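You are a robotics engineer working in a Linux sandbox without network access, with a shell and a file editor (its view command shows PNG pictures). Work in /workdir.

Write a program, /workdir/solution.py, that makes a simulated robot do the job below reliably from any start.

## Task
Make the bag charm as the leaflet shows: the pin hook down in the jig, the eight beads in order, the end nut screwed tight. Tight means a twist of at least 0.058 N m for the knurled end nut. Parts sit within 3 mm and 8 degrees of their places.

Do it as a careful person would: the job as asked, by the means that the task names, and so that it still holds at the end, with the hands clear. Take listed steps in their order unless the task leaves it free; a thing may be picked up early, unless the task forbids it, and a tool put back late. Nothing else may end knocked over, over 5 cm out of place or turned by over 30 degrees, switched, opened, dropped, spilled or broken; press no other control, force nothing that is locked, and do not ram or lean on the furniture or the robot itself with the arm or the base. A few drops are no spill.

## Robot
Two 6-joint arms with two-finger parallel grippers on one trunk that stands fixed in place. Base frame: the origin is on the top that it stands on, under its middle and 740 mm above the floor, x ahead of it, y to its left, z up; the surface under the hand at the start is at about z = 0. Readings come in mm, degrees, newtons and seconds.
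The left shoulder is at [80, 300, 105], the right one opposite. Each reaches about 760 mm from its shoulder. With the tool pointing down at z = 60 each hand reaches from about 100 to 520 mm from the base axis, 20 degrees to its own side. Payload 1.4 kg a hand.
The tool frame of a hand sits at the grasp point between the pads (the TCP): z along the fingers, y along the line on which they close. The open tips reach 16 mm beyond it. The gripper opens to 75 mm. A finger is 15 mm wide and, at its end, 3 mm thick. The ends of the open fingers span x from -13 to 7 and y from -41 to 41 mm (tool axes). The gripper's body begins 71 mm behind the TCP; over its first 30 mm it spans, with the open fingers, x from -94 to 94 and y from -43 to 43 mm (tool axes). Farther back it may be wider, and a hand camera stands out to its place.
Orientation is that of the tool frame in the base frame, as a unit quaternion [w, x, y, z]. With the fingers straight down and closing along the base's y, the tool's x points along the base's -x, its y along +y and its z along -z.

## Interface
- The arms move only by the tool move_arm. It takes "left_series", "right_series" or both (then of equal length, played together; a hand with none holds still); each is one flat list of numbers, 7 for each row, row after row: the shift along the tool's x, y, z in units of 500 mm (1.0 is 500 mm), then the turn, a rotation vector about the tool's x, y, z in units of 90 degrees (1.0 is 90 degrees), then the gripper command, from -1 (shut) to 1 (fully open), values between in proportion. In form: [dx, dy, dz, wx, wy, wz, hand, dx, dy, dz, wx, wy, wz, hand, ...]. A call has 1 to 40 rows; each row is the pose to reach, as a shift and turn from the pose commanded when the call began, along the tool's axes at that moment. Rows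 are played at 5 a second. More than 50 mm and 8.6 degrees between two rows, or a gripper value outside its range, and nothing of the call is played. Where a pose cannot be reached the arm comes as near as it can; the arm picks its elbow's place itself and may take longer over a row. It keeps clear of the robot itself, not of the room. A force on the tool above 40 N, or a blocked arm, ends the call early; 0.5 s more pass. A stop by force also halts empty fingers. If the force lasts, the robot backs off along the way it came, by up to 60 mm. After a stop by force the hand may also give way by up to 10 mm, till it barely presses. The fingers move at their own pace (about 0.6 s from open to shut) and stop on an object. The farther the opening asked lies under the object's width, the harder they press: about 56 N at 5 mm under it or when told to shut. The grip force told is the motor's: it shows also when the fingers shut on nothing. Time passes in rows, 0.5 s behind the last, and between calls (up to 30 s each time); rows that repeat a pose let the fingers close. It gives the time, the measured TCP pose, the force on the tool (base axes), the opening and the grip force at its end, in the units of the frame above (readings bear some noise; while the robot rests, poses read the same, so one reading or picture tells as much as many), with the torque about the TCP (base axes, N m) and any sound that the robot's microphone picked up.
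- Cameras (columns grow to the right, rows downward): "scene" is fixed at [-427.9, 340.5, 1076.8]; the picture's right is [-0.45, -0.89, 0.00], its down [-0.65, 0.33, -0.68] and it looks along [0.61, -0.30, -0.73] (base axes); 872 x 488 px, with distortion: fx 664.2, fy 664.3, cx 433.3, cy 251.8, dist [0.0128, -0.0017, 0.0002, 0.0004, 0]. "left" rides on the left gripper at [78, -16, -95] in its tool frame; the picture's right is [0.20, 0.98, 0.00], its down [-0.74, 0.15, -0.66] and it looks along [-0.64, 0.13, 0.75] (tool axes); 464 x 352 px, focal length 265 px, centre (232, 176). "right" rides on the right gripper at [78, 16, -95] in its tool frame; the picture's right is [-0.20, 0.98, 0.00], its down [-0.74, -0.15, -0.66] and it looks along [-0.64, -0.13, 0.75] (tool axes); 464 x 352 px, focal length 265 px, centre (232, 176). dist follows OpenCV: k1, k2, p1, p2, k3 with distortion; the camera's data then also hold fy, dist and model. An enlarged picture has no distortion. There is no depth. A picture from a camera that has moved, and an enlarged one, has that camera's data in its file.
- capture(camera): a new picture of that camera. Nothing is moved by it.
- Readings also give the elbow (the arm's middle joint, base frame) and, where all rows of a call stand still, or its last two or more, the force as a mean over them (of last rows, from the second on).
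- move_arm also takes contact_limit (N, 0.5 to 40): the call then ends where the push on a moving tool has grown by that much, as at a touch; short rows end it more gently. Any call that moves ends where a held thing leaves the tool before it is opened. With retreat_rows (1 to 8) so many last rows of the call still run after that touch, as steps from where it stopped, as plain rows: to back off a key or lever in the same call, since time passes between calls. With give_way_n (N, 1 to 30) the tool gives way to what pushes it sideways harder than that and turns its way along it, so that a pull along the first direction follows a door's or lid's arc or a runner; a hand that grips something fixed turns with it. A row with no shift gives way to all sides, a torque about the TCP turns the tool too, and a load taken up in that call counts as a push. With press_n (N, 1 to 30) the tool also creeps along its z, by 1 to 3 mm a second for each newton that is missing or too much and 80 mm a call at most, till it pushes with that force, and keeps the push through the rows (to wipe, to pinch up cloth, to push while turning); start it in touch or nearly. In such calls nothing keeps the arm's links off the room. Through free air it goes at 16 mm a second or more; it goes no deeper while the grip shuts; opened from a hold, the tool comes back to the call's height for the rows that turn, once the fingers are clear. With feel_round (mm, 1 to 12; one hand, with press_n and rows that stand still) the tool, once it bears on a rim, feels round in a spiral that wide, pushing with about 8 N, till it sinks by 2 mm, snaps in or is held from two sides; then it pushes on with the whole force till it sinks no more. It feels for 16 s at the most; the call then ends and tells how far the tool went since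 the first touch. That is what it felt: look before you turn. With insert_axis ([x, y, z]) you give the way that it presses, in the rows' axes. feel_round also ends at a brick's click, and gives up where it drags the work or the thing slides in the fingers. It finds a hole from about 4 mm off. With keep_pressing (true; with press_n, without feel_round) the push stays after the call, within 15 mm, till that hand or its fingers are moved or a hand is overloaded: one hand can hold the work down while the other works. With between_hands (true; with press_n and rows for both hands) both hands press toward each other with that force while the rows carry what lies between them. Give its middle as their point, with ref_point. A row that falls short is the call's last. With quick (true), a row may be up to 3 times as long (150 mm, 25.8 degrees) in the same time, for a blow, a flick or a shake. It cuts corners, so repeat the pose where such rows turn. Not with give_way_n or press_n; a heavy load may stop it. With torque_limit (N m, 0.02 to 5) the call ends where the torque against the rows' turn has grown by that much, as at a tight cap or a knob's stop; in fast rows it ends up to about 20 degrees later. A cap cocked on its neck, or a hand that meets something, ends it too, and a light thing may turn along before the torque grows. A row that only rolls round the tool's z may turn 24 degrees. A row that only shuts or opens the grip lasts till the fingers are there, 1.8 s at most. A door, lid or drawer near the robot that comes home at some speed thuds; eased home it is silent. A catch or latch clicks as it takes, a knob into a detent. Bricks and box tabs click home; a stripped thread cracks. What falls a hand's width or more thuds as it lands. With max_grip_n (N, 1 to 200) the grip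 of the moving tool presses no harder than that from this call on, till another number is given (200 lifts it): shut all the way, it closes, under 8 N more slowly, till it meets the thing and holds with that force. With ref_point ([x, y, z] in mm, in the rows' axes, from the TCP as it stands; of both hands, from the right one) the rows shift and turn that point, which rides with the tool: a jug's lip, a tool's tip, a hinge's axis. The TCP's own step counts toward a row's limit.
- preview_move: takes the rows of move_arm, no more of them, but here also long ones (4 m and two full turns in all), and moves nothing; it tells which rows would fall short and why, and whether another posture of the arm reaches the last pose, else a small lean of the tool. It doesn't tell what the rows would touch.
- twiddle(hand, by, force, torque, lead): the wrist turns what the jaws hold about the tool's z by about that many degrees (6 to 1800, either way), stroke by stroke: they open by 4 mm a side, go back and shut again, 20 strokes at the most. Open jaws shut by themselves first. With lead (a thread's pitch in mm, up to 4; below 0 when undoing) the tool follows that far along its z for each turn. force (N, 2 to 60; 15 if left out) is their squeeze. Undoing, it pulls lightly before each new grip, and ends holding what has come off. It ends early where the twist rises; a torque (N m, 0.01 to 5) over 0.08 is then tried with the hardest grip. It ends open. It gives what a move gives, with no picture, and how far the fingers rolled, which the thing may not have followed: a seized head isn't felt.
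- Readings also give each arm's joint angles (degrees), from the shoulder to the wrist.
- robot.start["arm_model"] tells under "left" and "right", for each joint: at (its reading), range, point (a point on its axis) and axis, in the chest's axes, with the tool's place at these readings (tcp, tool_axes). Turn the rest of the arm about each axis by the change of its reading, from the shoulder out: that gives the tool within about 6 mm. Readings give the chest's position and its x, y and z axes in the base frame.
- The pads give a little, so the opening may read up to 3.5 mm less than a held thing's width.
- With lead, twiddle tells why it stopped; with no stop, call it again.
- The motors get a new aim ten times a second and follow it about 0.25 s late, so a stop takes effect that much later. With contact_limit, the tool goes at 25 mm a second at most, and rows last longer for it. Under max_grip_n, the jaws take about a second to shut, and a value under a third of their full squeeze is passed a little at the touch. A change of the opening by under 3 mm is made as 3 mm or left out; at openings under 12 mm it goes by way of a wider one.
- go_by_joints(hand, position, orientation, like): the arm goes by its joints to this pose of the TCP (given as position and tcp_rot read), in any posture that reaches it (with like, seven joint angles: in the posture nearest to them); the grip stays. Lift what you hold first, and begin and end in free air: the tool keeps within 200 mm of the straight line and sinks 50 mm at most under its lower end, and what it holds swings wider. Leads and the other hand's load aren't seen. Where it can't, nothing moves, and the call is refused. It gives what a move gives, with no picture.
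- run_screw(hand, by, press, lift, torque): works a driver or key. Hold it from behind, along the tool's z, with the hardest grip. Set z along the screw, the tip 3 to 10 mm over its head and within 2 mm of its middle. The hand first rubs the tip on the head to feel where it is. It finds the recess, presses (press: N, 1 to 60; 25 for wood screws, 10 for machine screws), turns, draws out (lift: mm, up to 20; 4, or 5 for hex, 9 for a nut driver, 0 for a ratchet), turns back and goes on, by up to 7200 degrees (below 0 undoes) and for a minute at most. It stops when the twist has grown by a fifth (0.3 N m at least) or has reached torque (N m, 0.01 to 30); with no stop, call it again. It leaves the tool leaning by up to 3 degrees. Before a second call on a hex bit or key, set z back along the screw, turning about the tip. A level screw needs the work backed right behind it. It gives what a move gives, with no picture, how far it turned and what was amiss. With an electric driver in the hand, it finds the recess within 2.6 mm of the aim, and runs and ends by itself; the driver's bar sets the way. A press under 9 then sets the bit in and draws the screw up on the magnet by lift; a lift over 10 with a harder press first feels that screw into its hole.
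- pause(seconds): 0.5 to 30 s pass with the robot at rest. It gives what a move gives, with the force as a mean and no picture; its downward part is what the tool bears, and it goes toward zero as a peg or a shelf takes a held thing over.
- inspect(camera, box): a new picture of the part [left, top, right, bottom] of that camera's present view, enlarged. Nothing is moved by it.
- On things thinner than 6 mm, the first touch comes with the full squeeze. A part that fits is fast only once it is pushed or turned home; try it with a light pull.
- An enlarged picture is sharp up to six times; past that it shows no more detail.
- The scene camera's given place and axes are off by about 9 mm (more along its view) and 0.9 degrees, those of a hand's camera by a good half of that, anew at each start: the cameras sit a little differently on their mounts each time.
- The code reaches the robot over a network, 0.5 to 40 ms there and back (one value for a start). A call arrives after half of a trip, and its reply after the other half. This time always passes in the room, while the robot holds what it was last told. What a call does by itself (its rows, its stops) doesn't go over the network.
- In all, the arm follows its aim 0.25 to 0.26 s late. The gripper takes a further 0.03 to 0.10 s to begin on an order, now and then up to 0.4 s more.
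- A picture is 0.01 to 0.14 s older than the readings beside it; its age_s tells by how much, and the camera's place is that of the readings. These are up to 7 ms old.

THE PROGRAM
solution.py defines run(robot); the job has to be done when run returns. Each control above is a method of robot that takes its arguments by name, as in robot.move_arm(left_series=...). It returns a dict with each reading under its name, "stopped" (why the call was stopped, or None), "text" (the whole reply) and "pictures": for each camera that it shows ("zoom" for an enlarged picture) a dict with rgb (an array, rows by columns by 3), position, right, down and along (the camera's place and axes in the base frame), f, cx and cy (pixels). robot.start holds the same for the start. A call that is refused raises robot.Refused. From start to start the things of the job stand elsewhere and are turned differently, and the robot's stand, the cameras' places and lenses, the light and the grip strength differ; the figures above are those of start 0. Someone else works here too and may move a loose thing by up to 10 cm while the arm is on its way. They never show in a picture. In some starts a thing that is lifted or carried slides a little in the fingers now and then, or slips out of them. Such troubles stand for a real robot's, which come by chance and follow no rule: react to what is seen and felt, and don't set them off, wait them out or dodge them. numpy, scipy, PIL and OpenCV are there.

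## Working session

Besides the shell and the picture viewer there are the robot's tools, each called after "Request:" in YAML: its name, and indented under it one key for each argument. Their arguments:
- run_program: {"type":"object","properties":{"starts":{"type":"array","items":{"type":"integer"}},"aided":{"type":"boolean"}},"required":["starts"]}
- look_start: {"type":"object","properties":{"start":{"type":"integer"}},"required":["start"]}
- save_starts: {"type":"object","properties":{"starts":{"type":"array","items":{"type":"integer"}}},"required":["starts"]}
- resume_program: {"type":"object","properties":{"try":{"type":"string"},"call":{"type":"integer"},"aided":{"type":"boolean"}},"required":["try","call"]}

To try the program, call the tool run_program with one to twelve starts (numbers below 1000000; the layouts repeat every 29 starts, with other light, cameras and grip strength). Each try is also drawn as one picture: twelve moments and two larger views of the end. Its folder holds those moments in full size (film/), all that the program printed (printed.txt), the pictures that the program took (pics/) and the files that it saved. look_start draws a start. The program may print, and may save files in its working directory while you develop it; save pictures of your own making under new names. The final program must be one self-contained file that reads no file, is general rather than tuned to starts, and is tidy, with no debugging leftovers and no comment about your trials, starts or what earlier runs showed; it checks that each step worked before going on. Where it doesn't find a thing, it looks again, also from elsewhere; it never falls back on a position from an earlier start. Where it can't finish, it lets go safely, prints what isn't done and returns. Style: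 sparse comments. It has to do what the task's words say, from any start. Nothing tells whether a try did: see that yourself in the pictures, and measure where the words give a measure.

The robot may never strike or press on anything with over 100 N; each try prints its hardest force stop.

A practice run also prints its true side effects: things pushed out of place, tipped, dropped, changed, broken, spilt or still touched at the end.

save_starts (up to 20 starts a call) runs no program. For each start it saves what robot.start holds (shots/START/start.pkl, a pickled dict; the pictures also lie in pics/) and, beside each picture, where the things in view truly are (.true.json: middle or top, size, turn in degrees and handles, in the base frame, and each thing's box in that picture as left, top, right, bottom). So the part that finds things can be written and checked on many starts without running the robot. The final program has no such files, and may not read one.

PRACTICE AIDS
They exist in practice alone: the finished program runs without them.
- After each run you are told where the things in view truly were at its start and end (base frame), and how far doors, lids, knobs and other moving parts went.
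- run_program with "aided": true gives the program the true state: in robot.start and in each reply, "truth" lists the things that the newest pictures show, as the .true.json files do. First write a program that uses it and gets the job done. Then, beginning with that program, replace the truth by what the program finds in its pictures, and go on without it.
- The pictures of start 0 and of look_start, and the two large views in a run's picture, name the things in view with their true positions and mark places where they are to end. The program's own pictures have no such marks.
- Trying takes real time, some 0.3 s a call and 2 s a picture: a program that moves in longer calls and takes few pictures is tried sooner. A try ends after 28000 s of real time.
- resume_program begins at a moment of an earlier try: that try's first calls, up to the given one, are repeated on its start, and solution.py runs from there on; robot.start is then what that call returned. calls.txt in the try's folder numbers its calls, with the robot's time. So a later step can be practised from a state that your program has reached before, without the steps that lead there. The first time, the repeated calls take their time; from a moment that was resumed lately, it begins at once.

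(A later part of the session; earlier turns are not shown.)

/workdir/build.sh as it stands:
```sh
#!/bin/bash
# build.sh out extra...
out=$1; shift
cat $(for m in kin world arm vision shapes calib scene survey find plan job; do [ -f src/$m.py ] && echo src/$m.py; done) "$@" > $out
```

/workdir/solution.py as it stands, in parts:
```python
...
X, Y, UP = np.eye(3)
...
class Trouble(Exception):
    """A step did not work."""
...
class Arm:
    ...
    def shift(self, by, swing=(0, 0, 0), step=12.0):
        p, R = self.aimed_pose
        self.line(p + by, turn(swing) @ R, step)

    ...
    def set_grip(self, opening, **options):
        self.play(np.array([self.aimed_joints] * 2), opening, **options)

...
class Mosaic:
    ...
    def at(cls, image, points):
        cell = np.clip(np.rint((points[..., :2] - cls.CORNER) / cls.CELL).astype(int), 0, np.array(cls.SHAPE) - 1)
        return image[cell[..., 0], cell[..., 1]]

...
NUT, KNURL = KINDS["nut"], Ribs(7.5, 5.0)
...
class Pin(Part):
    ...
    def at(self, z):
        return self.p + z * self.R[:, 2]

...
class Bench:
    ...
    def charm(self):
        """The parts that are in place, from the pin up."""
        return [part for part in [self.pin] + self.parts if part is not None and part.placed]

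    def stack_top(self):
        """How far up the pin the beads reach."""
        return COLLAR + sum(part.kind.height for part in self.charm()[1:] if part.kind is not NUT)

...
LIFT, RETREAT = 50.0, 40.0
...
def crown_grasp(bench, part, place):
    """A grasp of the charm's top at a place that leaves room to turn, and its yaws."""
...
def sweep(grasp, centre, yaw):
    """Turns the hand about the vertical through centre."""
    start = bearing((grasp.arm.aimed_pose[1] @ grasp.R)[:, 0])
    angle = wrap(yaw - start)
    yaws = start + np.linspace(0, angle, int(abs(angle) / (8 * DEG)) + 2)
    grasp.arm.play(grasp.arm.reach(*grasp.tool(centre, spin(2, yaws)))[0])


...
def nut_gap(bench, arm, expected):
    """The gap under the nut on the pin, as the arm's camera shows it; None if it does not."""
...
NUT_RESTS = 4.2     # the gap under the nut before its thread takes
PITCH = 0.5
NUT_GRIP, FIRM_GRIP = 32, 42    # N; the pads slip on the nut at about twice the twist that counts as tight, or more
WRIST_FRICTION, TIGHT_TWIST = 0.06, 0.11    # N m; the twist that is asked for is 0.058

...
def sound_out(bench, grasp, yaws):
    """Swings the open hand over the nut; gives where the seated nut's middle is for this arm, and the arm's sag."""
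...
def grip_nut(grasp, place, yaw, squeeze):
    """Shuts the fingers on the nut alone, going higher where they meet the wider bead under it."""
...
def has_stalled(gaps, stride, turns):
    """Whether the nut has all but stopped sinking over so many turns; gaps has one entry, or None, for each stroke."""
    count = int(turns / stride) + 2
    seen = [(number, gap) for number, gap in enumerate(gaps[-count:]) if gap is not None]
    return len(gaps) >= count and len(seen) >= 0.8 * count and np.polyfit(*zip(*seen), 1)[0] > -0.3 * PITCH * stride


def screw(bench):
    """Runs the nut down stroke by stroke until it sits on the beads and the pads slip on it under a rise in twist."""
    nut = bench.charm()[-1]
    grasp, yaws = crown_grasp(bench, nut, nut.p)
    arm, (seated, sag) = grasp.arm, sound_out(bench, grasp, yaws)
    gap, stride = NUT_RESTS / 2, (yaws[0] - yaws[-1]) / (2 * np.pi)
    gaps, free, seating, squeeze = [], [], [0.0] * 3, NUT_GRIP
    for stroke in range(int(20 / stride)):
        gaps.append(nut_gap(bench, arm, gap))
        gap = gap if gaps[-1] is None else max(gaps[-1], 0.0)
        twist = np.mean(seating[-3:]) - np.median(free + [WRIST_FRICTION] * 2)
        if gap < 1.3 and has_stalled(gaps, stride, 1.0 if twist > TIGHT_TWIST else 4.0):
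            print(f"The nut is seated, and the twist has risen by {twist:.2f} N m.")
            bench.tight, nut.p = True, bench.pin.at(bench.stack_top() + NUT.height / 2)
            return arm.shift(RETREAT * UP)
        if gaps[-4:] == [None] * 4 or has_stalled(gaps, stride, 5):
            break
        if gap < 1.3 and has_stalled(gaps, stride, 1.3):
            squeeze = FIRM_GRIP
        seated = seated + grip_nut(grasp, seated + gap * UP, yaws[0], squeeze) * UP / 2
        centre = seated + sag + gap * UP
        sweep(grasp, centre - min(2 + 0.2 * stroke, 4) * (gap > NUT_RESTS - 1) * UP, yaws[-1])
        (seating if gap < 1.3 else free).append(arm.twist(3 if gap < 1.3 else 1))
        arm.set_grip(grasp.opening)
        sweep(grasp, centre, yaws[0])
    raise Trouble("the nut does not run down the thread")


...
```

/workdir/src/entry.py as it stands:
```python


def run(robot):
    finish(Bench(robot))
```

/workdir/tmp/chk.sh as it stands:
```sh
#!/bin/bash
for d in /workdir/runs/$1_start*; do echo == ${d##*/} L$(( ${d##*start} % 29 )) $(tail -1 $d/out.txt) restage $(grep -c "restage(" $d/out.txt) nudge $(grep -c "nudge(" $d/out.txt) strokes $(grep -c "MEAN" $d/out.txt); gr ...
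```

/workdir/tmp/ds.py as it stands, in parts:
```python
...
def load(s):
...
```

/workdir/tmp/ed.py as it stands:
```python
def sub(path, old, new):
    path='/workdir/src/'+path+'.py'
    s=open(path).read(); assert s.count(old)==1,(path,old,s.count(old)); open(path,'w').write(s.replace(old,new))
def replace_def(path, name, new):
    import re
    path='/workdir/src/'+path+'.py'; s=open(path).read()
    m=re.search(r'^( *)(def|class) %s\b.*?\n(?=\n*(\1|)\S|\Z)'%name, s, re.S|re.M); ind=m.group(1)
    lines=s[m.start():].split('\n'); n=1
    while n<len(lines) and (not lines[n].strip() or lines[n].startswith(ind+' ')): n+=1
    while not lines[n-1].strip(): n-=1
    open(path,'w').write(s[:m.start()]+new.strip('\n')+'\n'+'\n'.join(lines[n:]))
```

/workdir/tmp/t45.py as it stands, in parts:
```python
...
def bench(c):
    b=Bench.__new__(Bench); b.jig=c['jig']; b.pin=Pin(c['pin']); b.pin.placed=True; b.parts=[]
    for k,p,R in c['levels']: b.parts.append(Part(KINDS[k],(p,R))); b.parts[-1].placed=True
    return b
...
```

```bash
cd /workdir; cp tmp/final_v1.py solution.py; tmp/chk.sh 057; for r in 057_start1005 057_start422; do echo == $r; grep -E "TWIST|MEAN|shut .* (32|42)|nut_gap" runs/$r/out.txt | awk '/nut_gap/{g=$NF} /shut/{o=$NF; f=$5} /MEAN/{m=$4} /TWIST/{print "gap",g,"grip",f,"open",o,"mean",m,$4,$5,$6,$7,$8,$9}' | cut -c1-150| tail -13; done
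```

```text
== 057_start1000 L14 1551 c748 END rss 535.712 cpu 153.368925276 restage 0 nudge 1 strokes 22
1551 c748 TRUTH charm [230   0  93] y88 t0 | purple [230   0 133] y-4 t0
0.06 0.03 0.05 0.08 0.03 0.07 0.07 0.07 0.06 0.09 0.05 0.03 0.01 -0.01 0.05 0.06 0.04 0.01 0.02 0.15 0.21 0.18 
== 057_start1005 L19 1597 c812 END rss 446.336 cpu 139.885357363 restage 0 nudge 1 strokes 29
1597 c812 TRUTH charm [280 100  93] y-88 t0 | purple [280 100 133] y179 t0 | knurled [280 100 178] y151 t0
0.08 0.06 0.03 0.03 0.06 0.04 0.06 0.08 0.06 0.05 0.07 0.05 0.05 0.03 0.03 0.03 0.03 0.04 0.04 0.12 0.19 0.15 0.16 0.12 0.15 0.14 0.14 0.15 0.12 
== 057_start256 L24 1763 c929 END rss 434.408 cpu 212.496445114 restage 0 nudge 2 strokes 23
 389 c210 MISHAP stand_pin the pin part sits badly in the fingers
1763 c929 TRUTH charm [ 304 -191   93] y-43 t0 | purple [ 305 -191  133] y-44 t0 | knurled [ 304 -191  178] y151 t0
0.05 0.05 0.04 0.05 0.06 0.08 0.07 0.05 0.05 0.03 0.06 0.05 0.03 0.04 0.03 0.00 0.04 0.02 0.06 0.10 0.14 0.18 0.21 
== 057_start341 L22 1608 c799 END rss 498.204 cpu 135.519337811 restage 0 nudge 1 strokes 24
   3 c2    TEXT move_arm head pan, tilt: [-14.8, 61.1]
   5 c3    TEXT move_arm head pan, tilt: [-14.8, 61.1]
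  14 c14    TEXT move_arm head pan, tilt: [-14.8, 61.1]
  16 c18    TEXT move_arm head pan, tilt: [-14.8, 61.1]
  21 c29    TEXT move_arm head pan, tilt: [-14.8, 61.1]
  24 c38    TEXT move_arm head pan, tilt: [-14.8, 61.1]
  27 c41    TEXT move_arm head pan, tilt: [-14.8, 61.1]
  31 c49    TEXT move_arm head pan, tilt: [-14.8, 61.1]
1608 c799 TRUTH charm [280  51  93] y92 t1 | purple [281  51 133] y179 t0 | knurled [280  52 178] y-130 t0
0.07 0.03 0.05 0.04 0.03 0.09 0.04 0.06 0.08 0.04 0.04 0.03 0.05 0.02 0.02 0.01 0.04 0.03 0.11 0.12 0.16 0.19 0.18 0.13 
== 057_start408 L2 1646 c859 END rss 448.448 cpu 159.406596295 restage 0 nudge 0 strokes 24
1646 c859 TRUTH charm [280  51  93] y88 t1 | purple [279  51 133] y-1 t1 | knurled [280  52 178] y106 t1
0.05 0.06 0.05 0.07 0.05 0.10 0.06 0.05 0.04 0.05 0.07 0.03 0.05 0.09 0.06 0.04 0.04 0.05 0.05 0.16 0.14 0.17 0.18 0.18 
== 057_start422 L16 1659 c863 END rss 488.204 cpu 166.001157489 restage 0 nudge 1 strokes 26
 448 c290 MISHAP thread the white part is not where it was
1659 c863 TRUTH charm [180 -50  93] y88 t0 | purple [180 -49 133] y86 t0 | knurled [180 -50 178] y50 t0
0.01 0.02 0.05 0.12 0.02 0.06 -0.05 0.05 0.06 0.00 0.06 0.06 0.05 0.03 0.02 0.03 0.00 0.05 0.05 0.16 0.10 0.11 0.09 0.16 0.22 0.20 
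== 057_start1005
gap 0.72 grip 32 open 14.3 mean 0.03 0.07 -> 0.01 c-92 p177 k134
gap 0.56 grip 32 open 14.3 mean 0.04 0.05 -> 0.05 c-91 p177 k30
gap 0.38 grip 32 open 14.0 mean 0.04 0.09 -> 0.00 c-92 p176 k-75
gap 0.23 grip 32 open 14.3 mean 0.12 0.13 -> -0.01 c-92 p176 k-164
gap 0.21 grip 32 open 14.3 mean 0.19 0.23 -> -0.01 c-92 p176 k171
gap 0.19 grip 32 open 14.0 mean 0.15 0.19 -> 0.04 c-92 p175 k163
gap 0.14 grip 32 open 14.0 mean 0.16 0.17 -> 0.07 c-92 p175 k162
gap 0.20 grip 42 open 13.7 mean 0.12 0.17 -> 0.02 c-92 p175 k151
gap 0.09 grip 42 open 14.0 mean 0.15 0.18 -> 0.04 c-92 p175 k150
gap 0.22 grip 42 open 14.0 mean 0.14 0.18 -> 0.03 c-92 p175 k149
gap 0.18 grip 42 open 14.0 mean 0.14 0.14 -> 0.03 c-92 p175 k148
gap 0.19 grip 42 open 14.0 mean 0.15 0.18 -> 0.07 c-92 p175 k148
gap 0.15 grip 42 open 14.0 mean 0.12 0.14 -> 0.07 c-92 p175 k147
== 057_start422
gap 1.21 grip 32 open 13.9 mean 0.03 0.04 -> 0.01 c89 p89 k-10
gap 1.07 grip 32 open 14.2 mean 0.02 0.05 -> -0.01 c88 p88 k-115
gap 0.90 grip 32 open 14.2 mean 0.03 0.05 -> 0.02 c88 p87 k141
gap 0.71 grip 32 open 13.9 mean 0.00 -0.02 -> -0.01 c88 p87 k36
gap 0.60 grip 32 open 14.2 mean 0.05 0.07 -> 0.01 c88 p87 k-69
gap 0.43 grip 32 open 14.2 mean 0.05 0.06 -> 0.00 c88 p87 k-173
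gap 0.22 grip 32 open 13.9 mean 0.16 0.21 -> 0.01 c88 p87 k89
gap 0.16 grip 32 open 13.9 mean 0.10 0.14 -> 0.01 c88 p87 k70
gap 0.25 grip 32 open 14.4 mean 0.11 0.16 -> 0.05 c89 p87 k68
gap 0.28 grip 32 open 14.4 mean 0.09 0.11 -> 0.01 c88 p87 k67
gap 0.28 grip 42 open 14.2 mean 0.16 0.15 -> 0.04 c88 p86 k55
gap 0.24 grip 42 open 13.9 mean 0.22 0.26 -> 0.07 c89 p87 k51
gap 0.32 grip 42 open 13.9 mean 0.20 0.20 -> 0.05 c88 p86 k50
```

```bash
cd /workdir; export OMP_NUM_THREADS=1 OPENBLAS_NUM_THREADS=1; PYTHONPATH=tmp python - <<'E'
from ed import *
sub('job','''NUT_GRIP, FIRM_GRIP = 32, 42    # N; the pads slip on the nut at about twice the twist that counts as tight, or more
''','''NEARLY_SEATED = 1.3
NUT_GRIP, FIRM_GRIP = 32, 42    # N; at the firm one the pads slip on the nut at over twice the twist that counts as tight
''')
replace_def('job','screw','''
def screw(bench):
    """Runs the nut down stroke by stroke until it sits on the beads and the pads slip on it under a rise in twist."""
    nut = bench.charm()[-1]
    grasp, yaws = crown_grasp(bench, nut, nut.p)
    arm, (seated, sag) = grasp.arm, sound_out(bench, grasp, yaws)
    gap, stride = NUT_RESTS / 2, (yaws[0] - yaws[-1]) / (2 * np.pi)
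    gaps, free, seating = [], [], [0.0] * 3
    for stroke in range(int(20 / stride)):
        gaps.append(nut_gap(bench, arm, gap))
        gap = gap if gaps[-1] is None else max(gaps[-1], 0.0)
        twist, low = np.mean(seating[-3:]) - np.median(free + [WRIST_FRICTION] * 2), gap < NEARLY_SEATED
        if low and has_stalled(gaps, stride, 1.0 if twist > TIGHT_TWIST else 4.0):
            print(f"The nut is seated, and the twist has risen by {twist:.2f} N m.")
            bench.tight, nut.p = True, bench.pin.at(bench.stack_top() + NUT.height / 2)
            return arm.shift(RETREAT * UP)
        if gaps[-4:] == [None] * 4 or has_stalled(gaps, stride, 5):
            break
        seated = seated + grip_nut(grasp, seated + gap * UP, yaws[0], FIRM_GRIP if low else NUT_GRIP) * UP / 2
        centre = seated + sag + gap * UP
        sweep(grasp, centre - min(2 + 0.2 * stroke, 4) * (gap > NUT_RESTS - 1) * UP, yaws[-1])
        (seating if low else free).append(arm.twist(3 if low else 1))
        arm.set_grip(grasp.opening)
        sweep(grasp, centre, yaws[0])
    raise Trouble("the nut does not run down the thread")
''')
E
./build.sh solution.py src/entry.py; python -c "import solution"; cp solution.py tmp/final_v2.py; grep -n "NUT_RESTS = " -A6 solution.py
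```

```text
2614:NUT_RESTS = 4.2     # the gap under the nut before its thread takes
2615-PITCH = 0.5
2616-NEARLY_SEATED = 1.3
2617-NUT_GRIP, FIRM_GRIP = 32, 42    # N; at the firm one the pads slip on the nut at over twice the twist that counts as tight
2618-WRIST_FRICTION, TIGHT_TWIST = 0.06, 0.11    # N m; the twist that is asked for is 0.058
2619-
2620-
```

Request:
run_program:
  starts: [1006,1007,1008,1009,1010,1011]

```text
start 1006: the program ran to its end; ended at 1662 s after 1288 calls; force stops 0; side effects: none; picture: runs/058_start1006/film.png
truly, at the start (base frame, mm): charm pin middle [422.0, -45.0, 22.0], turned 3.0 degrees; gold disc bead middle [199.0, 348.0, 5.0], turned -78.0 degrees; teal barrel bead middle [117.0, -126.0, 10.0], turned 147.0 degrees; white round bead middle [347.0, 140.0, 9.0], turned 144.0 degrees; large orange bead middle [249.0, -28.0, 22.0], turned -16.0 degrees; white round bead middle [212.0, 181.0, 9.0], turned -126.0 degrees; purple cube bead middle [161.0, 90.0, 9.0], turned 75.0 degrees; teal barrel bead middle [296.0, 286.0, 20.0], turned 55.0 degrees; gold disc bead middle [323.0, -153.0, 5.0], turned -18.0 degrees; knurled end nut middle [440.0, 148.0, 8.0], turned -12.0 degrees; green cube bead middle [367.0, 379.0, 19.0], turned -101.0 degrees; bead board middle [326.0, 331.0, 8.0], turned -101.0 degrees; black barrel bead middle [297.0, 337.0, 20.0], turned -101.0 degrees; leaflet middle [586.0, 243.0, 133.0], turned -95.0 degrees; pin rest middle [422.0, -48.0, 13.0], turned -87.0 degrees; pink round bead middle [335.0, -40.0, 19.0], turned -90.0 degrees
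truly, at the end (base frame, mm): gold disc bead middle [280.0, 151.0, 166.0], turned -167.0 degrees; teal barrel bead middle [281.0, 150.0, 56.0], turned -99.0 degrees; white round bead middle [280.0, 151.0, 116.0], turned -157.0 degrees; large orange bead middle [280.0, 151.0, 95.0], turned -20.0 degrees; white round bead middle [280.0, 151.0, 75.0], turned -180.0 degrees; purple cube bead middle [280.0, 151.0, 133.0], turned 89.0 degrees; teal barrel bead middle [280.0, 151.0, 152.0], turned 10.0 degrees; gold disc bead middle [280.0, 151.0, 41.0], turned 66.0 degrees; knurled end nut middle [280.0, 150.0, 178.0], turned -172.0 degrees; black barrel bead middle [297.0, 337.0, 20.0], turned -101.0 degrees; bead board middle [326.0, 331.0, 8.0], turned -101.0 degrees; green cube bead middle [367.0, 379.0, 19.0], turned -101.0 degrees
Trying again, as the white part is not where it was.
The nut is seated, and the twist has risen by 0.06 N m.
Trying again, as the nut may have eased.
The nut is seated, and the twist has risen by 0.11 N m.
The charm is made.

start 1007: the program ran to its end; ended at 1072 s after 830 calls; force stops 0; side effects: none; picture: runs/058_start1007/film.png
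truly, at the start (base frame, mm): charm pin middle [429.0, -136.0, 22.0], turned -5.0 degrees; gold disc bead middle [206.0, 13.0, 5.0], turned -15.0 degrees; teal barrel bead middle [387.0, 194.0, 10.0], turned -86.0 degrees; white round bead middle [350.0, -3.0, 9.0], turned 34.0 degrees; large orange bead middle [192.0, -192.0, 22.0], turned 80.0 degrees; white round bead middle [366.0, -198.0, 9.0], turned -116.0 degrees; purple cube bead middle [209.0, 189.0, 19.0], turned -25.0 degrees; teal barrel bead middle [450.0, 297.0, 10.0], turned -73.0 degrees; gold disc bead middle [408.0, 38.0, 5.0], turned -32.0 degrees; knurled end nut middle [220.0, 78.0, 8.0], turned 25.0 degrees; green cube bead middle [229.0, 312.0, 19.0], turned -78.0 degrees; pin rest middle [429.0, -140.0, 13.0], turned -95.0 degrees; bead board middle [211.0, 252.0, 8.0], turned -78.0 degrees; pink round bead middle [250.0, -163.0, 19.0], turned -110.0 degrees; black barrel bead middle [182.0, 246.0, 20.0], turned -78.0 degrees; bead board middle [222.0, -153.0, 8.0], turned -110.0 degrees
truly, at the end (base frame, mm): charm pin middle [280.0, 50.0, 93.0], turned 92.0 degrees; gold disc bead middle [280.0, 50.0, 166.0], turned 27.0 degrees; teal barrel bead middle [279.0, 51.0, 56.0], turned -49.0 degrees; white round bead middle [280.0, 50.0, 116.0], turned 103.0 degrees; large orange bead middle [280.0, 50.0, 95.0], turned 149.0 degrees; purple cube bead middle [279.0, 50.0, 133.0], turned -1.0 degrees; teal barrel bead middle [280.0, 50.0, 152.0], turned -59.0 degrees; gold disc bead middle [281.0, 50.0, 41.0], turned 15.0 degrees; knurled end nut middle [280.0, 50.0, 178.0], turned 20.0 degrees; green cube bead middle [229.0, 312.0, 19.0], turned -77.0 degrees; black barrel bead middle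 [183.0, 245.0, 20.0], turned -77.0 degrees; bead board middle [213.0, 251.0, 8.0], turned -77.0 degrees; pink round bead middle [250.0, -163.0, 19.0], turned -110.0 degrees; bead board middle [222.0, -153.0, 8.0], turned -110.0 degrees
The nut is seated, and the twist has risen by 0.13 N m.
The charm is made.

start 1008: the program ran to its end; ended at 1007 s after 804 calls; force stops 0; side effects: none; picture: runs/058_start1008/film.png
truly, at the start (base frame, mm): charm pin middle [409.0, -168.0, 22.0], turned 2.0 degrees; gold disc bead middle [209.0, 169.0, 5.0], turned 107.0 degrees; teal barrel bead middle [433.0, 138.0, 10.0], turned 148.0 degrees; white round bead middle [440.0, 204.0, 9.0], turned 97.0 degrees; large orange bead middle [497.0, -174.0, 12.0], turned -157.0 degrees; white round bead middle [158.0, 43.0, 9.0], turned 121.0 degrees; purple cube bead middle [324.0, 143.0, 9.0], turned -112.0 degrees; teal barrel bead middle [364.0, 247.0, 20.0], turned -154.0 degrees; gold disc bead middle [359.0, 61.0, 5.0], turned -134.0 degrees; knurled end nut middle [413.0, -2.0, 8.0], turned -45.0 degrees; green cube bead middle [342.0, 320.0, 19.0], turned -92.0 degrees; bead board middle [310.0, 266.0, 8.0], turned -92.0 degrees; black barrel bead middle [280.0, 267.0, 20.0], turned -92.0 degrees; pin rest middle [409.0, -171.0, 13.0], turned -88.0 degrees; pink round bead middle [335.0, -140.0, 19.0], turned -90.0 degrees; bead board middle [305.0, -140.0, 8.0], turned -90.0 degrees
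truly, at the end (base frame, mm): gold disc bead middle [280.0, 51.0, 166.0], turned 43.0 degrees; teal barrel bead middle [280.0, 51.0, 152.0], turned 124.0 degrees; white round bead middle [280.0, 51.0, 75.0], turned 82.0 degrees; large orange bead middle [279.0, 51.0, 95.0], turned -76.0 degrees; white round bead middle [280.0, 51.0, 116.0], turned 140.0 degrees; purple cube bead middle [280.0, 51.0, 133.0], turned 178.0 degrees; teal barrel bead middle [280.0, 50.0, 56.0], turned -157.0 degrees; gold disc bead middle [280.0, 51.0, 41.0], turned -146.0 degrees; knurled end nut middle [280.0, 50.0, 178.0], turned -148.0 degrees; black barrel bead middle [280.0, 267.0, 20.0], turned -92.0 degrees; green cube bead middle [342.0, 320.0, 19.0], turned -92.0 degrees; bead board middle [310.0, 266.0, 8.0], turned -92.0 degrees; bead board middle [305.0, -140.0, 8.0], turned -90.0 degrees; pink round bead middle [335.0, -140.0, 19.0], turned -90.0 degrees; pin rest middle [409.0, -171.0, 13.0], turned -88.0 degrees
The nut is seated, and the twist has risen by 0.20 N m.
The charm is made.

start 1009: the program ran to its end; ended at 916 s after 715 calls; force stops 0; side effects: none; picture: runs/058_start1009/film.png
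truly, at the start (base frame, mm): charm pin middle [456.0, -214.0, 22.0], turned 10.0 degrees; gold disc bead middle [349.0, -55.0, 5.0], turned -120.0 degrees; teal barrel bead middle [224.0, -120.0, 10.0], turned 88.0 degrees; white round bead middle [320.0, 314.0, 9.0], turned -133.0 degrees; large orange bead middle [385.0, 33.0, 12.0], turned 132.0 degrees; white round bead middle [183.0, -101.0, 9.0], turned 77.0 degrees; purple cube bead middle [431.0, 221.0, 9.0], turned 174.0 degrees; teal barrel bead middle [367.0, -100.0, 10.0], turned 79.0 degrees; gold disc bead middle [434.0, -62.0, 5.0], turned 55.0 degrees; knurled end nut middle [391.0, -232.0, 8.0], turned -149.0 degrees; green cube bead middle [370.0, 222.0, 19.0], turned -113.0 degrees; pink round bead middle [335.0, -240.0, 19.0], turned -90.0 degrees; pin rest middle [457.0, -217.0, 13.0], turned -80.0 degrees; bead board middle [305.0, -240.0, 8.0], turned -90.0 degrees; black barrel bead middle [293.0, 194.0, 20.0], turned -113.0 degrees; bead board middle [321.0, 183.0, 8.0], turned -113.0 degrees
truly, at the end (base frame, mm): charm pin middle [280.0, -50.0, 93.0], turned 88.0 degrees; gold disc bead middle [280.0, -50.0, 166.0], turned 167.0 degrees; teal barrel bead middle [280.0, -50.0, 56.0], turned 149.0 degrees; white round bead middle [280.0, -49.0, 116.0], turned -130.0 degrees; large orange bead middle [280.0, -50.0, 95.0], turned 149.0 degrees; white round bead middle [280.0, -50.0, 75.0], turned 110.0 degrees; purple cube bead middle [280.0, -49.0, 133.0], turned 87.0 degrees; teal barrel bead middle [280.0, -50.0, 152.0], turned 22.0 degrees; gold disc bead middle [280.0, -50.0, 41.0], turned 7.0 degrees; knurled end nut middle [280.0, -50.0, 178.0], turned -100.0 degrees; bead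 board middle [305.0, -240.0, 8.0], turned -90.0 degrees; pink round bead middle [335.0, -240.0, 19.0], turned -90.0 degrees; black barrel bead middle [293.0, 194.0, 20.0], turned -113.0 degrees; green cube bead middle [370.0, 222.0, 19.0], turned -113.0 degrees; bead board middle [321.0, 183.0, 8.0], turned -113.0 degrees; pin rest middle [457.0, -217.0, 13.0], turned -80.0 degrees
The nut is seated, and the twist has risen by 0.16 N m.
The charm is made.

start 1010: the program ran to its end; ended at 995 s after 757 calls; force stops 0; side effects: none; picture: runs/058_start1010/film.png
truly, at the start (base frame, mm): charm pin middle [591.0, -261.0, 22.0], turned 30.0 degrees; gold disc bead middle [-21.0, -133.0, 5.0], turned 10.0 degrees; teal barrel bead middle [245.0, -310.0, 10.0], turned 22.0 degrees; white round bead middle [269.0, -63.0, 19.0], turned 5.0 degrees; large orange bead middle [344.0, -85.0, 12.0], turned -17.0 degrees; white round bead middle [485.0, -70.0, 9.0], turned -126.0 degrees; purple cube bead middle [108.0, -141.0, 9.0], turned -82.0 degrees; teal barrel bead middle [316.0, 122.0, 10.0], turned -119.0 degrees; gold disc bead middle [363.0, -485.0, 5.0], turned 67.0 degrees; knurled end nut middle [363.0, -25.0, 8.0], turned -144.0 degrees; pink round bead middle [477.0, -286.0, 19.0], turned -45.0 degrees; bead board middle [456.0, -308.0, 8.0], turned -45.0 degrees; sealed bead jar middle [346.0, 403.0, 40.0], turned -36.0 degrees; pin rest middle [593.0, -264.0, 13.0], turned -60.0 degrees; leaflet middle [600.0, 18.0, 133.0], turned -48.0 degrees; black barrel bead middle [166.0, -60.0, 20.0], turned -45.0 degrees
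truly, at the end (base frame, mm): charm pin middle [304.0, -191.0, 93.0], turned -43.0 degrees; gold disc bead middle [304.0, -190.0, 166.0], turned -55.0 degrees; teal barrel bead middle [304.0, -191.0, 152.0], turned 97.0 degrees; white round bead middle [304.0, -191.0, 116.0], turned 46.0 degrees; large orange bead middle [303.0, -191.0, 95.0], turned -40.0 degrees; white round bead middle [304.0, -191.0, 75.0], turned 174.0 degrees; purple cube bead middle [304.0, -191.0, 133.0], turned -46.0 degrees; teal barrel bead middle [304.0, -191.0, 56.0], turned -96.0 degrees; gold disc bead middle [304.0, -191.0, 41.0], turned -161.0 degrees; knurled end nut middle [304.0, -191.0, 178.0], turned 62.0 degrees; sealed bead jar middle [346.0, 403.0, 40.0], turned -36.0 degrees; bead board middle [456.0, -308.0, 8.0], turned -45.0 degrees; pink round bead middle [477.0, -286.0, 19.0], turned -45.0 degrees; black barrel bead middle [166.0, -60.0, 20.0], turned -45.0 degrees
The nut is seated, and the twist has risen by 0.14 N m.
The charm is made.

start 1011: the program ran to its end; ended at 1095 s after 870 calls; force stops 0; side effects: none; picture: runs/058_start1011/film.png
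truly, at the start (base frame, mm): charm pin middle [455.0, -62.0, 22.0], turned -17.0 degrees; gold disc bead middle [441.0, 194.0, 5.0], turned -159.0 degrees; teal barrel bead middle [194.0, 127.0, 10.0], turned -29.0 degrees; white round bead middle [438.0, 74.0, 9.0], turned -122.0 degrees; large orange bead middle [210.0, 189.0, 12.0], turned -39.0 degrees; white round bead middle [363.0, 171.0, 9.0], turned 105.0 degrees; purple cube bead middle [455.0, 134.0, 9.0], turned -178.0 degrees; teal barrel bead middle [383.0, 229.0, 10.0], turned -151.0 degrees; gold disc bead middle [228.0, -90.0, 5.0], turned 106.0 degrees; knurled end nut middle [177.0, -33.0, 8.0], turned 93.0 degrees; green cube bead middle [335.0, 395.0, 19.0], turned -90.0 degrees; bead board middle [305.0, 340.0, 8.0], turned -90.0 degrees; black barrel bead middle [275.0, 340.0, 20.0], turned -90.0 degrees; pink round bead middle [341.0, -71.0, 19.0], turned -96.0 degrees; pin rest middle [454.0, -65.0, 13.0], turned -107.0 degrees; bead board middle [311.0, -68.0, 8.0], turned -96.0 degrees
truly, at the end (base frame, mm): charm pin middle [280.0, 150.0, 93.0], turned -92.0 degrees; gold disc bead middle [280.0, 150.0, 42.0], turned -99.0 degrees; teal barrel bead middle [280.0, 151.0, 152.0], turned -79.0 degrees; white round bead middle [281.0, 150.0, 75.0], turned -52.0 degrees; large orange bead middle [280.0, 151.0, 95.0], turned 18.0 degrees; white round bead middle [280.0, 151.0, 116.0], turned 159.0 degrees; purple cube bead middle [280.0, 151.0, 133.0], turned -93.0 degrees; teal barrel bead middle [280.0, 150.0, 56.0], turned -114.0 degrees; gold disc bead middle [280.0, 151.0, 166.0], turned 75.0 degrees; knurled end nut middle [280.0, 150.0, 178.0], turned 152.0 degrees; black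 barrel bead middle [275.0, 340.0, 20.0], turned -90.0 degrees; green cube bead middle [335.0, 395.0, 19.0], turned -90.0 degrees; bead board middle [305.0, 340.0, 8.0], turned -90.0 degrees
The nut is seated, and the twist has risen by 0.10 N m.
The charm is made.
```

```bash
cd /workdir; cat > tmp/last.py <<'E'
import sys,glob,cv2,json,numpy as np,re
# per try: last whole-charm view and last nut close-up
ims=[]
for d in sorted(sum([glob.glob('/workdir/runs/'+a) for a in sys.argv[1:]],[])):
    C=[l.split() for l in open(d+'/calls.txt') if l[0].isdigit()]
    last_pause=max(int(c[0]) for c in C if c[-1]=='pause')
    P=sorted(glob.glob(d+'/pics/*_zoom.png'),key=lambda p:int(re.findall(r'(\d+)_zoom',p)[0]))
    after=[p for p in P if int(re.findall(r'(\d+)_zoom',p)[0])>last_pause]
    def f(p):
        j=json.load(open(p[:-3]+'json')); return j.get('f') or j.get('fx')
    col=[cv2.resize(cv2.imread(p),(464,352))[::-1,::-1][:,117:347].copy() for p in (after[0],min(after[1:],key=f))]
    cv2.putText(col[0],d.split('start')[-1],(2,16),0,.6,(0,255,255),2); ims.append(np.vstack(col))
cv2.imwrite('/workdir/tmp/o.png',np.hstack(ims))
E
python tmp/last.py '058_*'
```

```text
(no output)
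```

View /workdir/tmp/o.png

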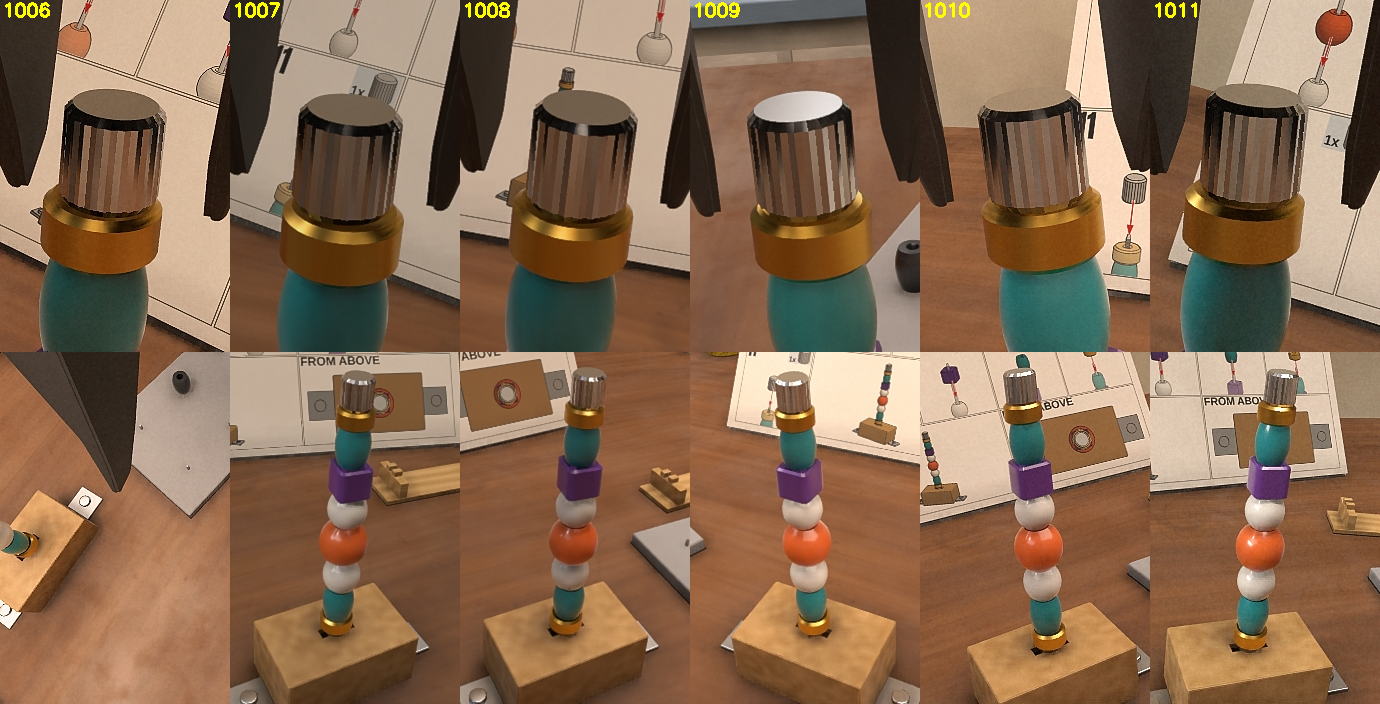

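Request:
run_program:
  starts: [1012,1013,1014,1015,1016,1017]

```text
start 1012: the program ran to its end; ended at 1056 s after 840 calls; force stops 0; side effects: none; picture: runs/059_start1012/film.png
truly, at the start (base frame, mm): charm pin middle [455.0, -217.0, 22.0], turned 21.0 degrees; gold disc bead middle [205.0, 202.0, 5.0], turned 47.0 degrees; teal barrel bead middle [218.0, 10.0, 10.0], turned -47.0 degrees; white round bead middle [406.0, 14.0, 9.0], turned -140.0 degrees; large orange bead middle [339.0, -127.0, 22.0], turned -39.0 degrees; white round bead middle [177.0, -61.0, 9.0], turned -65.0 degrees; purple cube bead middle [335.0, 59.0, 9.0], turned -32.0 degrees; teal barrel bead middle [448.0, -15.0, 10.0], turned 121.0 degrees; gold disc bead middle [194.0, -178.0, 5.0], turned 177.0 degrees; knurled end nut middle [371.0, -304.0, 7.0], turned -1.0 degrees; green cube bead middle [335.0, 245.0, 19.0], turned -90.0 degrees; pin rest middle [457.0, -220.0, 13.0], turned -69.0 degrees; bead board middle [314.0, -209.0, 8.0], turned -87.0 degrees; bead board middle [305.0, 190.0, 8.0], turned -90.0 degrees; black barrel bead middle [275.0, 190.0, 20.0], turned -90.0 degrees; leaflet middle [620.0, 87.0, 133.0], turned -88.0 degrees
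truly, at the end (base frame, mm): gold disc bead middle [280.0, 0.0, 42.0], turned -16.0 degrees; teal barrel bead middle [280.0, 1.0, 152.0], turned 6.0 degrees; white round bead middle [280.0, 0.0, 75.0], turned -148.0 degrees; large orange bead middle [280.0, 1.0, 95.0], turned -31.0 degrees; white round bead middle [280.0, 1.0, 116.0], turned -153.0 degrees; purple cube bead middle [280.0, 1.0, 133.0], turned -1.0 degrees; teal barrel bead middle [280.0, 0.0, 56.0], turned 118.0 degrees; gold disc bead middle [280.0, 1.0, 166.0], turned -129.0 degrees; knurled end nut middle [280.0, 1.0, 178.0], turned 149.0 degrees; green cube bead middle [335.0, 245.0, 19.0], turned -90.0 degrees; black barrel bead middle [275.0, 190.0, 20.0], turned -90.0 degrees; bead board middle [314.0, -209.0, 8.0], turned -87.0 degrees; bead board middle [305.0, 190.0, 8.0], turned -90.0 degrees; pin rest middle [457.0, -220.0, 13.0], turned -69.0 degrees
The nut is seated, and the twist has risen by 0.14 N m.
The charm is made.

start 1013: the program ran to its end; ended at 1049 s after 823 calls; force stops 0; side effects: none; picture: runs/059_start1013/film.png
truly, at the start (base frame, mm): charm pin middle [409.0, -98.0, 22.0], turned -8.0 degrees; gold disc bead middle [138.0, -37.0, 5.0], turned 92.0 degrees; teal barrel bead middle [490.0, 158.0, 10.0], turned -73.0 degrees; white round bead middle [109.0, 106.0, 9.0], turned -151.0 degrees; large orange bead middle [484.0, 6.0, 12.0], turned -174.0 degrees; white round bead middle [194.0, -55.0, 9.0], turned 120.0 degrees; purple cube bead middle [355.0, 15.0, 9.0], turned -107.0 degrees; teal barrel bead middle [420.0, 41.0, 10.0], turned -1.0 degrees; gold disc bead middle [198.0, -197.0, 5.0], turned 96.0 degrees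; knurled end nut middle [353.0, -38.0, 8.0], turned -115.0 degrees; green cube bead middle [335.0, 245.0, 19.0], turned -90.0 degrees; pink round bead middle [335.0, -190.0, 19.0], turned -90.0 degrees; bead board middle [305.0, 190.0, 8.0], turned -90.0 degrees; bead board middle [305.0, -190.0, 8.0], turned -90.0 degrees; black barrel bead middle [275.0, 190.0, 20.0], turned -90.0 degrees; pin rest middle [409.0, -101.0, 13.0], turned -98.0 degrees
truly, at the end (base frame, mm): charm pin middle [280.0, 0.0, 93.0], turned 88.0 degrees; gold disc bead middle [280.0, 0.0, 42.0], turned 166.0 degrees; teal barrel bead middle [280.0, 0.0, 56.0], turned -104.0 degrees; white round bead middle [280.0, 1.0, 116.0], turned -86.0 degrees; large orange bead middle [280.0, 1.0, 95.0], turned 163.0 degrees; white round bead middle [280.0, 1.0, 75.0], turned 150.0 degrees; purple cube bead middle [280.0, 1.0, 133.0], turned -89.0 degrees; teal barrel bead middle [280.0, 1.0, 152.0], turned -27.0 degrees; gold disc bead middle [280.0, 1.0, 166.0], turned 169.0 degrees; knurled end nut middle [280.0, 0.0, 178.0], turned -93.0 degrees; green cube bead middle [335.0, 245.0, 19.0], turned -90.0 degrees; black barrel bead middle [275.0, 190.0, 20.0], turned -90.0 degrees; bead board middle [305.0, -190.0, 8.0], turned -90.0 degrees; bead board middle [305.0, 190.0, 8.0], turned -90.0 degrees; pink round bead middle [335.0, -190.0, 19.0], turned -90.0 degrees
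The nut is seated, and the twist has risen by 0.08 N m.
The charm is made.

start 1014: the program ran to its end; ended at 1102 s after 852 calls; force stops 0; side effects: none; picture: runs/059_start1014/film.png
truly, at the start (base frame, mm): charm pin middle [341.0, -191.0, 22.0], turned -11.0 degrees; gold disc bead middle [346.0, 158.0, 5.0], turned -58.0 degrees; teal barrel bead middle [369.0, -42.0, 10.0], turned -176.0 degrees; white round bead middle [252.0, 57.0, 9.0], turned -136.0 degrees; large orange bead middle [104.0, 4.0, 12.0], turned -110.0 degrees; white round bead middle [318.0, 275.0, 9.0], turned 169.0 degrees; purple cube bead middle [174.0, -33.0, 9.0], turned 59.0 degrees; teal barrel bead middle [258.0, 2.0, 10.0], turned -74.0 degrees; gold disc bead middle [373.0, 102.0, 5.0], turned 31.0 degrees; knurled end nut middle [103.0, -105.0, 8.0], turned -180.0 degrees; pin rest middle [341.0, -195.0, 13.0], turned -101.0 degrees; green cube bead middle [235.0, 295.0, 19.0], turned -90.0 degrees; bead board middle [205.0, 240.0, 8.0], turned -90.0 degrees; leaflet middle [522.0, 87.0, 133.0], turned -94.0 degrees; pink round bead middle [235.0, -140.0, 19.0], turned -90.0 degrees; black barrel bead middle [175.0, 240.0, 20.0], turned -90.0 degrees
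truly, at the end (base frame, mm): charm pin middle [180.0, 50.0, 93.0], turned 88.0 degrees; gold disc bead middle [180.0, 50.0, 42.0], turned -146.0 degrees; teal barrel bead middle [180.0, 50.0, 56.0], turned 96.0 degrees; white round bead middle [180.0, 50.0, 75.0], turned -75.0 degrees; large orange bead middle [180.0, 51.0, 95.0], turned 2.0 degrees; white round bead middle [180.0, 50.0, 116.0], turned 47.0 degrees; purple cube bead middle [180.0, 51.0, 133.0], turned -3.0 degrees; teal barrel bead middle [180.0, 51.0, 152.0], turned -18.0 degrees; gold disc bead middle [180.0, 51.0, 166.0], turned 69.0 degrees; knurled end nut middle [180.0, 50.0, 178.0], turned -98.0 degrees; green cube bead middle [235.0, 295.0, 19.0], turned -90.0 degrees; black barrel bead middle [175.0, 240.0, 20.0], turned -90.0 degrees; bead board middle [205.0, 240.0, 8.0], turned -90.0 degrees; pin rest middle [341.0, -195.0, 13.0], turned -101.0 degrees; bead board middle [205.0, -140.0, 8.0], turned -90.0 degrees
The nut is seated, and the twist has risen by 0.11 N m.
The charm is made.

start 1015: the program ran to its end; ended at 1461 s after 1176 calls; force stops 0; side effects: none; picture: runs/059_start1015/film.png
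truly, at the start (base frame, mm): charm pin middle [513.0, -126.0, 22.0], turned 42.0 degrees; gold disc bead middle [297.0, 64.0, 5.0], turned 33.0 degrees; teal barrel bead middle [367.0, -44.0, 10.0], turned 24.0 degrees; white round bead middle [341.0, 99.0, 9.0], turned -124.0 degrees; large orange bead middle [261.0, 36.0, 12.0], turned 29.0 degrees; white round bead middle [153.0, -82.0, 9.0], turned 107.0 degrees; purple cube bead middle [248.0, 176.0, 9.0], turned -154.0 degrees; teal barrel bead middle [287.0, -13.0, 10.0], turned 165.0 degrees; gold disc bead middle [379.0, -306.0, 5.0], turned 104.0 degrees; knurled end nut middle [142.0, -144.0, 8.0], turned 174.0 degrees; bead board middle [385.0, -166.0, 8.0], turned -45.0 degrees; pink round bead middle [407.0, -145.0, 19.0], turned -45.0 degrees; leaflet middle [399.0, 274.0, 133.0], turned -52.0 degrees; pin rest middle [516.0, -128.0, 13.0], turned -48.0 degrees; sealed bead jar middle [276.0, 544.0, 40.0], turned -36.0 degrees; green cube bead middle [99.0, 163.0, 19.0], turned -45.0 degrees
truly, at the end (base frame, mm): gold disc bead middle [234.0, -49.0, 166.0], turned -13.0 degrees; teal barrel bead middle [234.0, -49.0, 152.0], turned 111.0 degrees; white round bead middle [234.0, -50.0, 75.0], turned -133.0 degrees; large orange bead middle [233.0, -49.0, 95.0], turned -48.0 degrees; white round bead middle [233.0, -49.0, 116.0], turned 46.0 degrees; purple cube bead middle [234.0, -49.0, 133.0], turned -46.0 degrees; teal barrel bead middle [234.0, -50.0, 56.0], turned 94.0 degrees; gold disc bead middle [233.0, -49.0, 41.0], turned 162.0 degrees; knurled end nut middle [233.0, -49.0, 178.0], turned 134.0 degrees; sealed bead jar middle [276.0, 544.0, 40.0], turned -36.0 degrees; sealed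 bead jar middle [226.0, 622.0, 40.0], turned -45.0 degrees; sealed bead jar middle [156.0, 679.0, 40.0], turned -54.0 degrees; leaflet middle [399.0, 274.0, 133.0], turned -52.0 degrees; green cube bead middle [99.0, 163.0, 19.0], turned -45.0 degrees; bead board middle [117.0, 103.0, 8.0], turned -45.0 degrees; black barrel bead middle [95.0, 81.0, 20.0], turned -45.0 degrees
Trying again, as the white bead does not go on the pin.
Trying again, as the purple bead does not go on the pin.
Trying again, as the purple bead does not go on the pin.
The nut is seated, and the twist has risen by 0.15 N m.
The charm is made.

start 1016: the program ran to its end; ended at 1306 s after 943 calls; force stops 0; side effects: none; picture: runs/059_start1016/film.png
truly, at the start (base frame, mm): charm pin middle [332.0, -266.0, 22.0], turned -1.0 degrees; gold disc bead middle [215.0, 300.0, 5.0], turned 65.0 degrees; teal barrel bead middle [292.0, -92.0, 10.0], turned 64.0 degrees; white round bead middle [36.0, -102.0, 9.0], turned 4.0 degrees; large orange bead middle [93.0, 11.0, 12.0], turned 139.0 degrees; white round bead middle [303.0, 51.0, 9.0], turned 119.0 degrees; purple cube bead middle [111.0, 147.0, 9.0], turned 67.0 degrees; teal barrel bead middle [251.0, -44.0, 10.0], turned 29.0 degrees; gold disc bead middle [318.0, -14.0, 5.0], turned -116.0 degrees; knurled end nut middle [80.0, -101.0, 8.0], turned 0.0 degrees; pin rest middle [332.0, -269.0, 13.0], turned -91.0 degrees; green cube bead middle [235.0, 195.0, 19.0], turned -90.0 degrees; bead board middle [205.0, -240.0, 8.0], turned -90.0 degrees; sealed bead jar middle [630.0, 340.0, 40.0], turned -81.0 degrees; leaflet middle [490.0, 39.0, 133.0], turned -98.0 degrees; bead board middle [205.0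, 140.0, 8.0], turned -90.0 degrees
truly, at the end (base frame, mm): gold disc bead middle [180.0, -50.0, 166.0], turned -50.0 degrees; teal barrel bead middle [180.0, -50.0, 152.0], turned 169.0 degrees; white round bead middle [180.0, -50.0, 116.0], turned -99.0 degrees; large orange bead middle [180.0, -50.0, 95.0], turned 39.0 degrees; white round bead middle [180.0, -50.0, 75.0], turned -179.0 degrees; purple cube bead middle [179.0, -50.0, 133.0], turned -1.0 degrees; teal barrel bead middle [180.0, -50.0, 56.0], turned -34.0 degrees; gold disc bead middle [180.0, -50.0, 41.0], turned -36.0 degrees; pink round bead middle [235.0, -240.0, 19.0], turned -90.0 degrees; bead board middle [205.0, -240.0, 8.0], turned -90.0 degrees; pin rest middle [332.0, -269.0, 13.0], turned -91.0 degrees; green cube bead middle [235.0, 195.0, 19.0], turned -90.0 degrees; black barrel bead middle [175.0, 140.0, 20.0], turned -90.0 degrees; bead board middle [205.0, 140.0, 8.0], turned -90.0 degrees
The nut is seated, and the twist has risen by 0.08 N m.
Trying again, as the nut may have eased.
The nut is seated, and the twist has risen by 0.11 N m.
The charm is made.

start 1017: the program ran to its end; ended at 1084 s after 835 calls; force stops 0; side effects: none; picture: runs/059_start1017/film.png
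truly, at the start (base frame, mm): charm pin middle [418.0, -160.0, 22.0], turned -2.0 degrees; gold disc bead middle [339.0, 86.0, 5.0], turned -83.0 degrees; teal barrel bead middle [404.0, 125.0, 10.0], turned -174.0 degrees; white round bead middle [373.0, -11.0, 9.0], turned 27.0 degrees; large orange bead middle [184.0, 34.0, 12.0], turned -137.0 degrees; white round bead middle [412.0, 175.0, 9.0], turned -166.0 degrees; purple cube bead middle [285.0, 170.0, 19.0], turned -48.0 degrees; teal barrel bead middle [334.0, -10.0, 10.0], turned 90.0 degrees; gold disc bead middle [160.0, -131.0, 5.0], turned 73.0 degrees; knurled end nut middle [324.0, -73.0, 18.0], turned 171.0 degrees; pin rest middle [418.0, -163.0, 13.0], turned -92.0 degrees; bead board middle [256.0, 237.0, 8.0], turned -75.0 degrees; pink round bead middle [335.0, -140.0, 19.0], turned -90.0 degrees; black barrel bead middle [227.0, 229.0, 20.0], turned -75.0 degrees; bead board middle [305.0, -140.0, 8.0], turned -90.0 degrees; leaflet middle [595.0, 30.0, 133.0], turned -84.0 degrees
truly, at the end (base frame, mm): charm pin middle [280.0, 50.0, 93.0], turned 88.0 degrees; gold disc bead middle [280.0, 49.0, 42.0], turned -165.0 degrees; teal barrel bead middle [280.0, 50.0, 56.0], turned -148.0 degrees; white round bead middle [280.0, 50.0, 116.0], turned 68.0 degrees; large orange bead middle [280.0, 50.0, 95.0], turned -136.0 degrees; white round bead middle [280.0, 50.0, 75.0], turned 160.0 degrees; purple cube bead middle [280.0, 50.0, 133.0], turned 0.0 degrees; teal barrel bead middle [279.0, 50.0, 152.0], turned 76.0 degrees; gold disc bead middle [280.0, 50.0, 166.0], turned 114.0 degrees; knurled end nut middle [280.0, 50.0, 178.0], turned 95.0 degrees; green cube bead middle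 [271.0, 298.0, 19.0], turned -75.0 degrees; bead board middle [256.0, 237.0, 8.0], turned -75.0 degrees; bead board middle [305.0, -140.0, 8.0], turned -90.0 degrees; pink round bead middle [335.0, -140.0, 19.0], turned -90.0 degrees; pin rest middle [418.0, -163.0, 13.0], turned -92.0 degrees
The nut is seated, and the twist has risen by 0.09 N m.
The charm is made.
```

```bash
cd /workdir && cmp solution.py tmp/final_v2.py && echo same && wc solution.py && python tmp/last.py '059_*' && ls runs | tail -20
```

```text
same
  2928  18334 138684 solution.py
056_start1004
056_start1005
057_start1000
057_start1005
057_start256
057_start341
057_start408
057_start422
058_start1006
058_start1007
058_start1008
058_start1009
058_start1010
058_start1011
059_start1012
059_start1013
059_start1014
059_start1015
059_start1016
059_start1017
```

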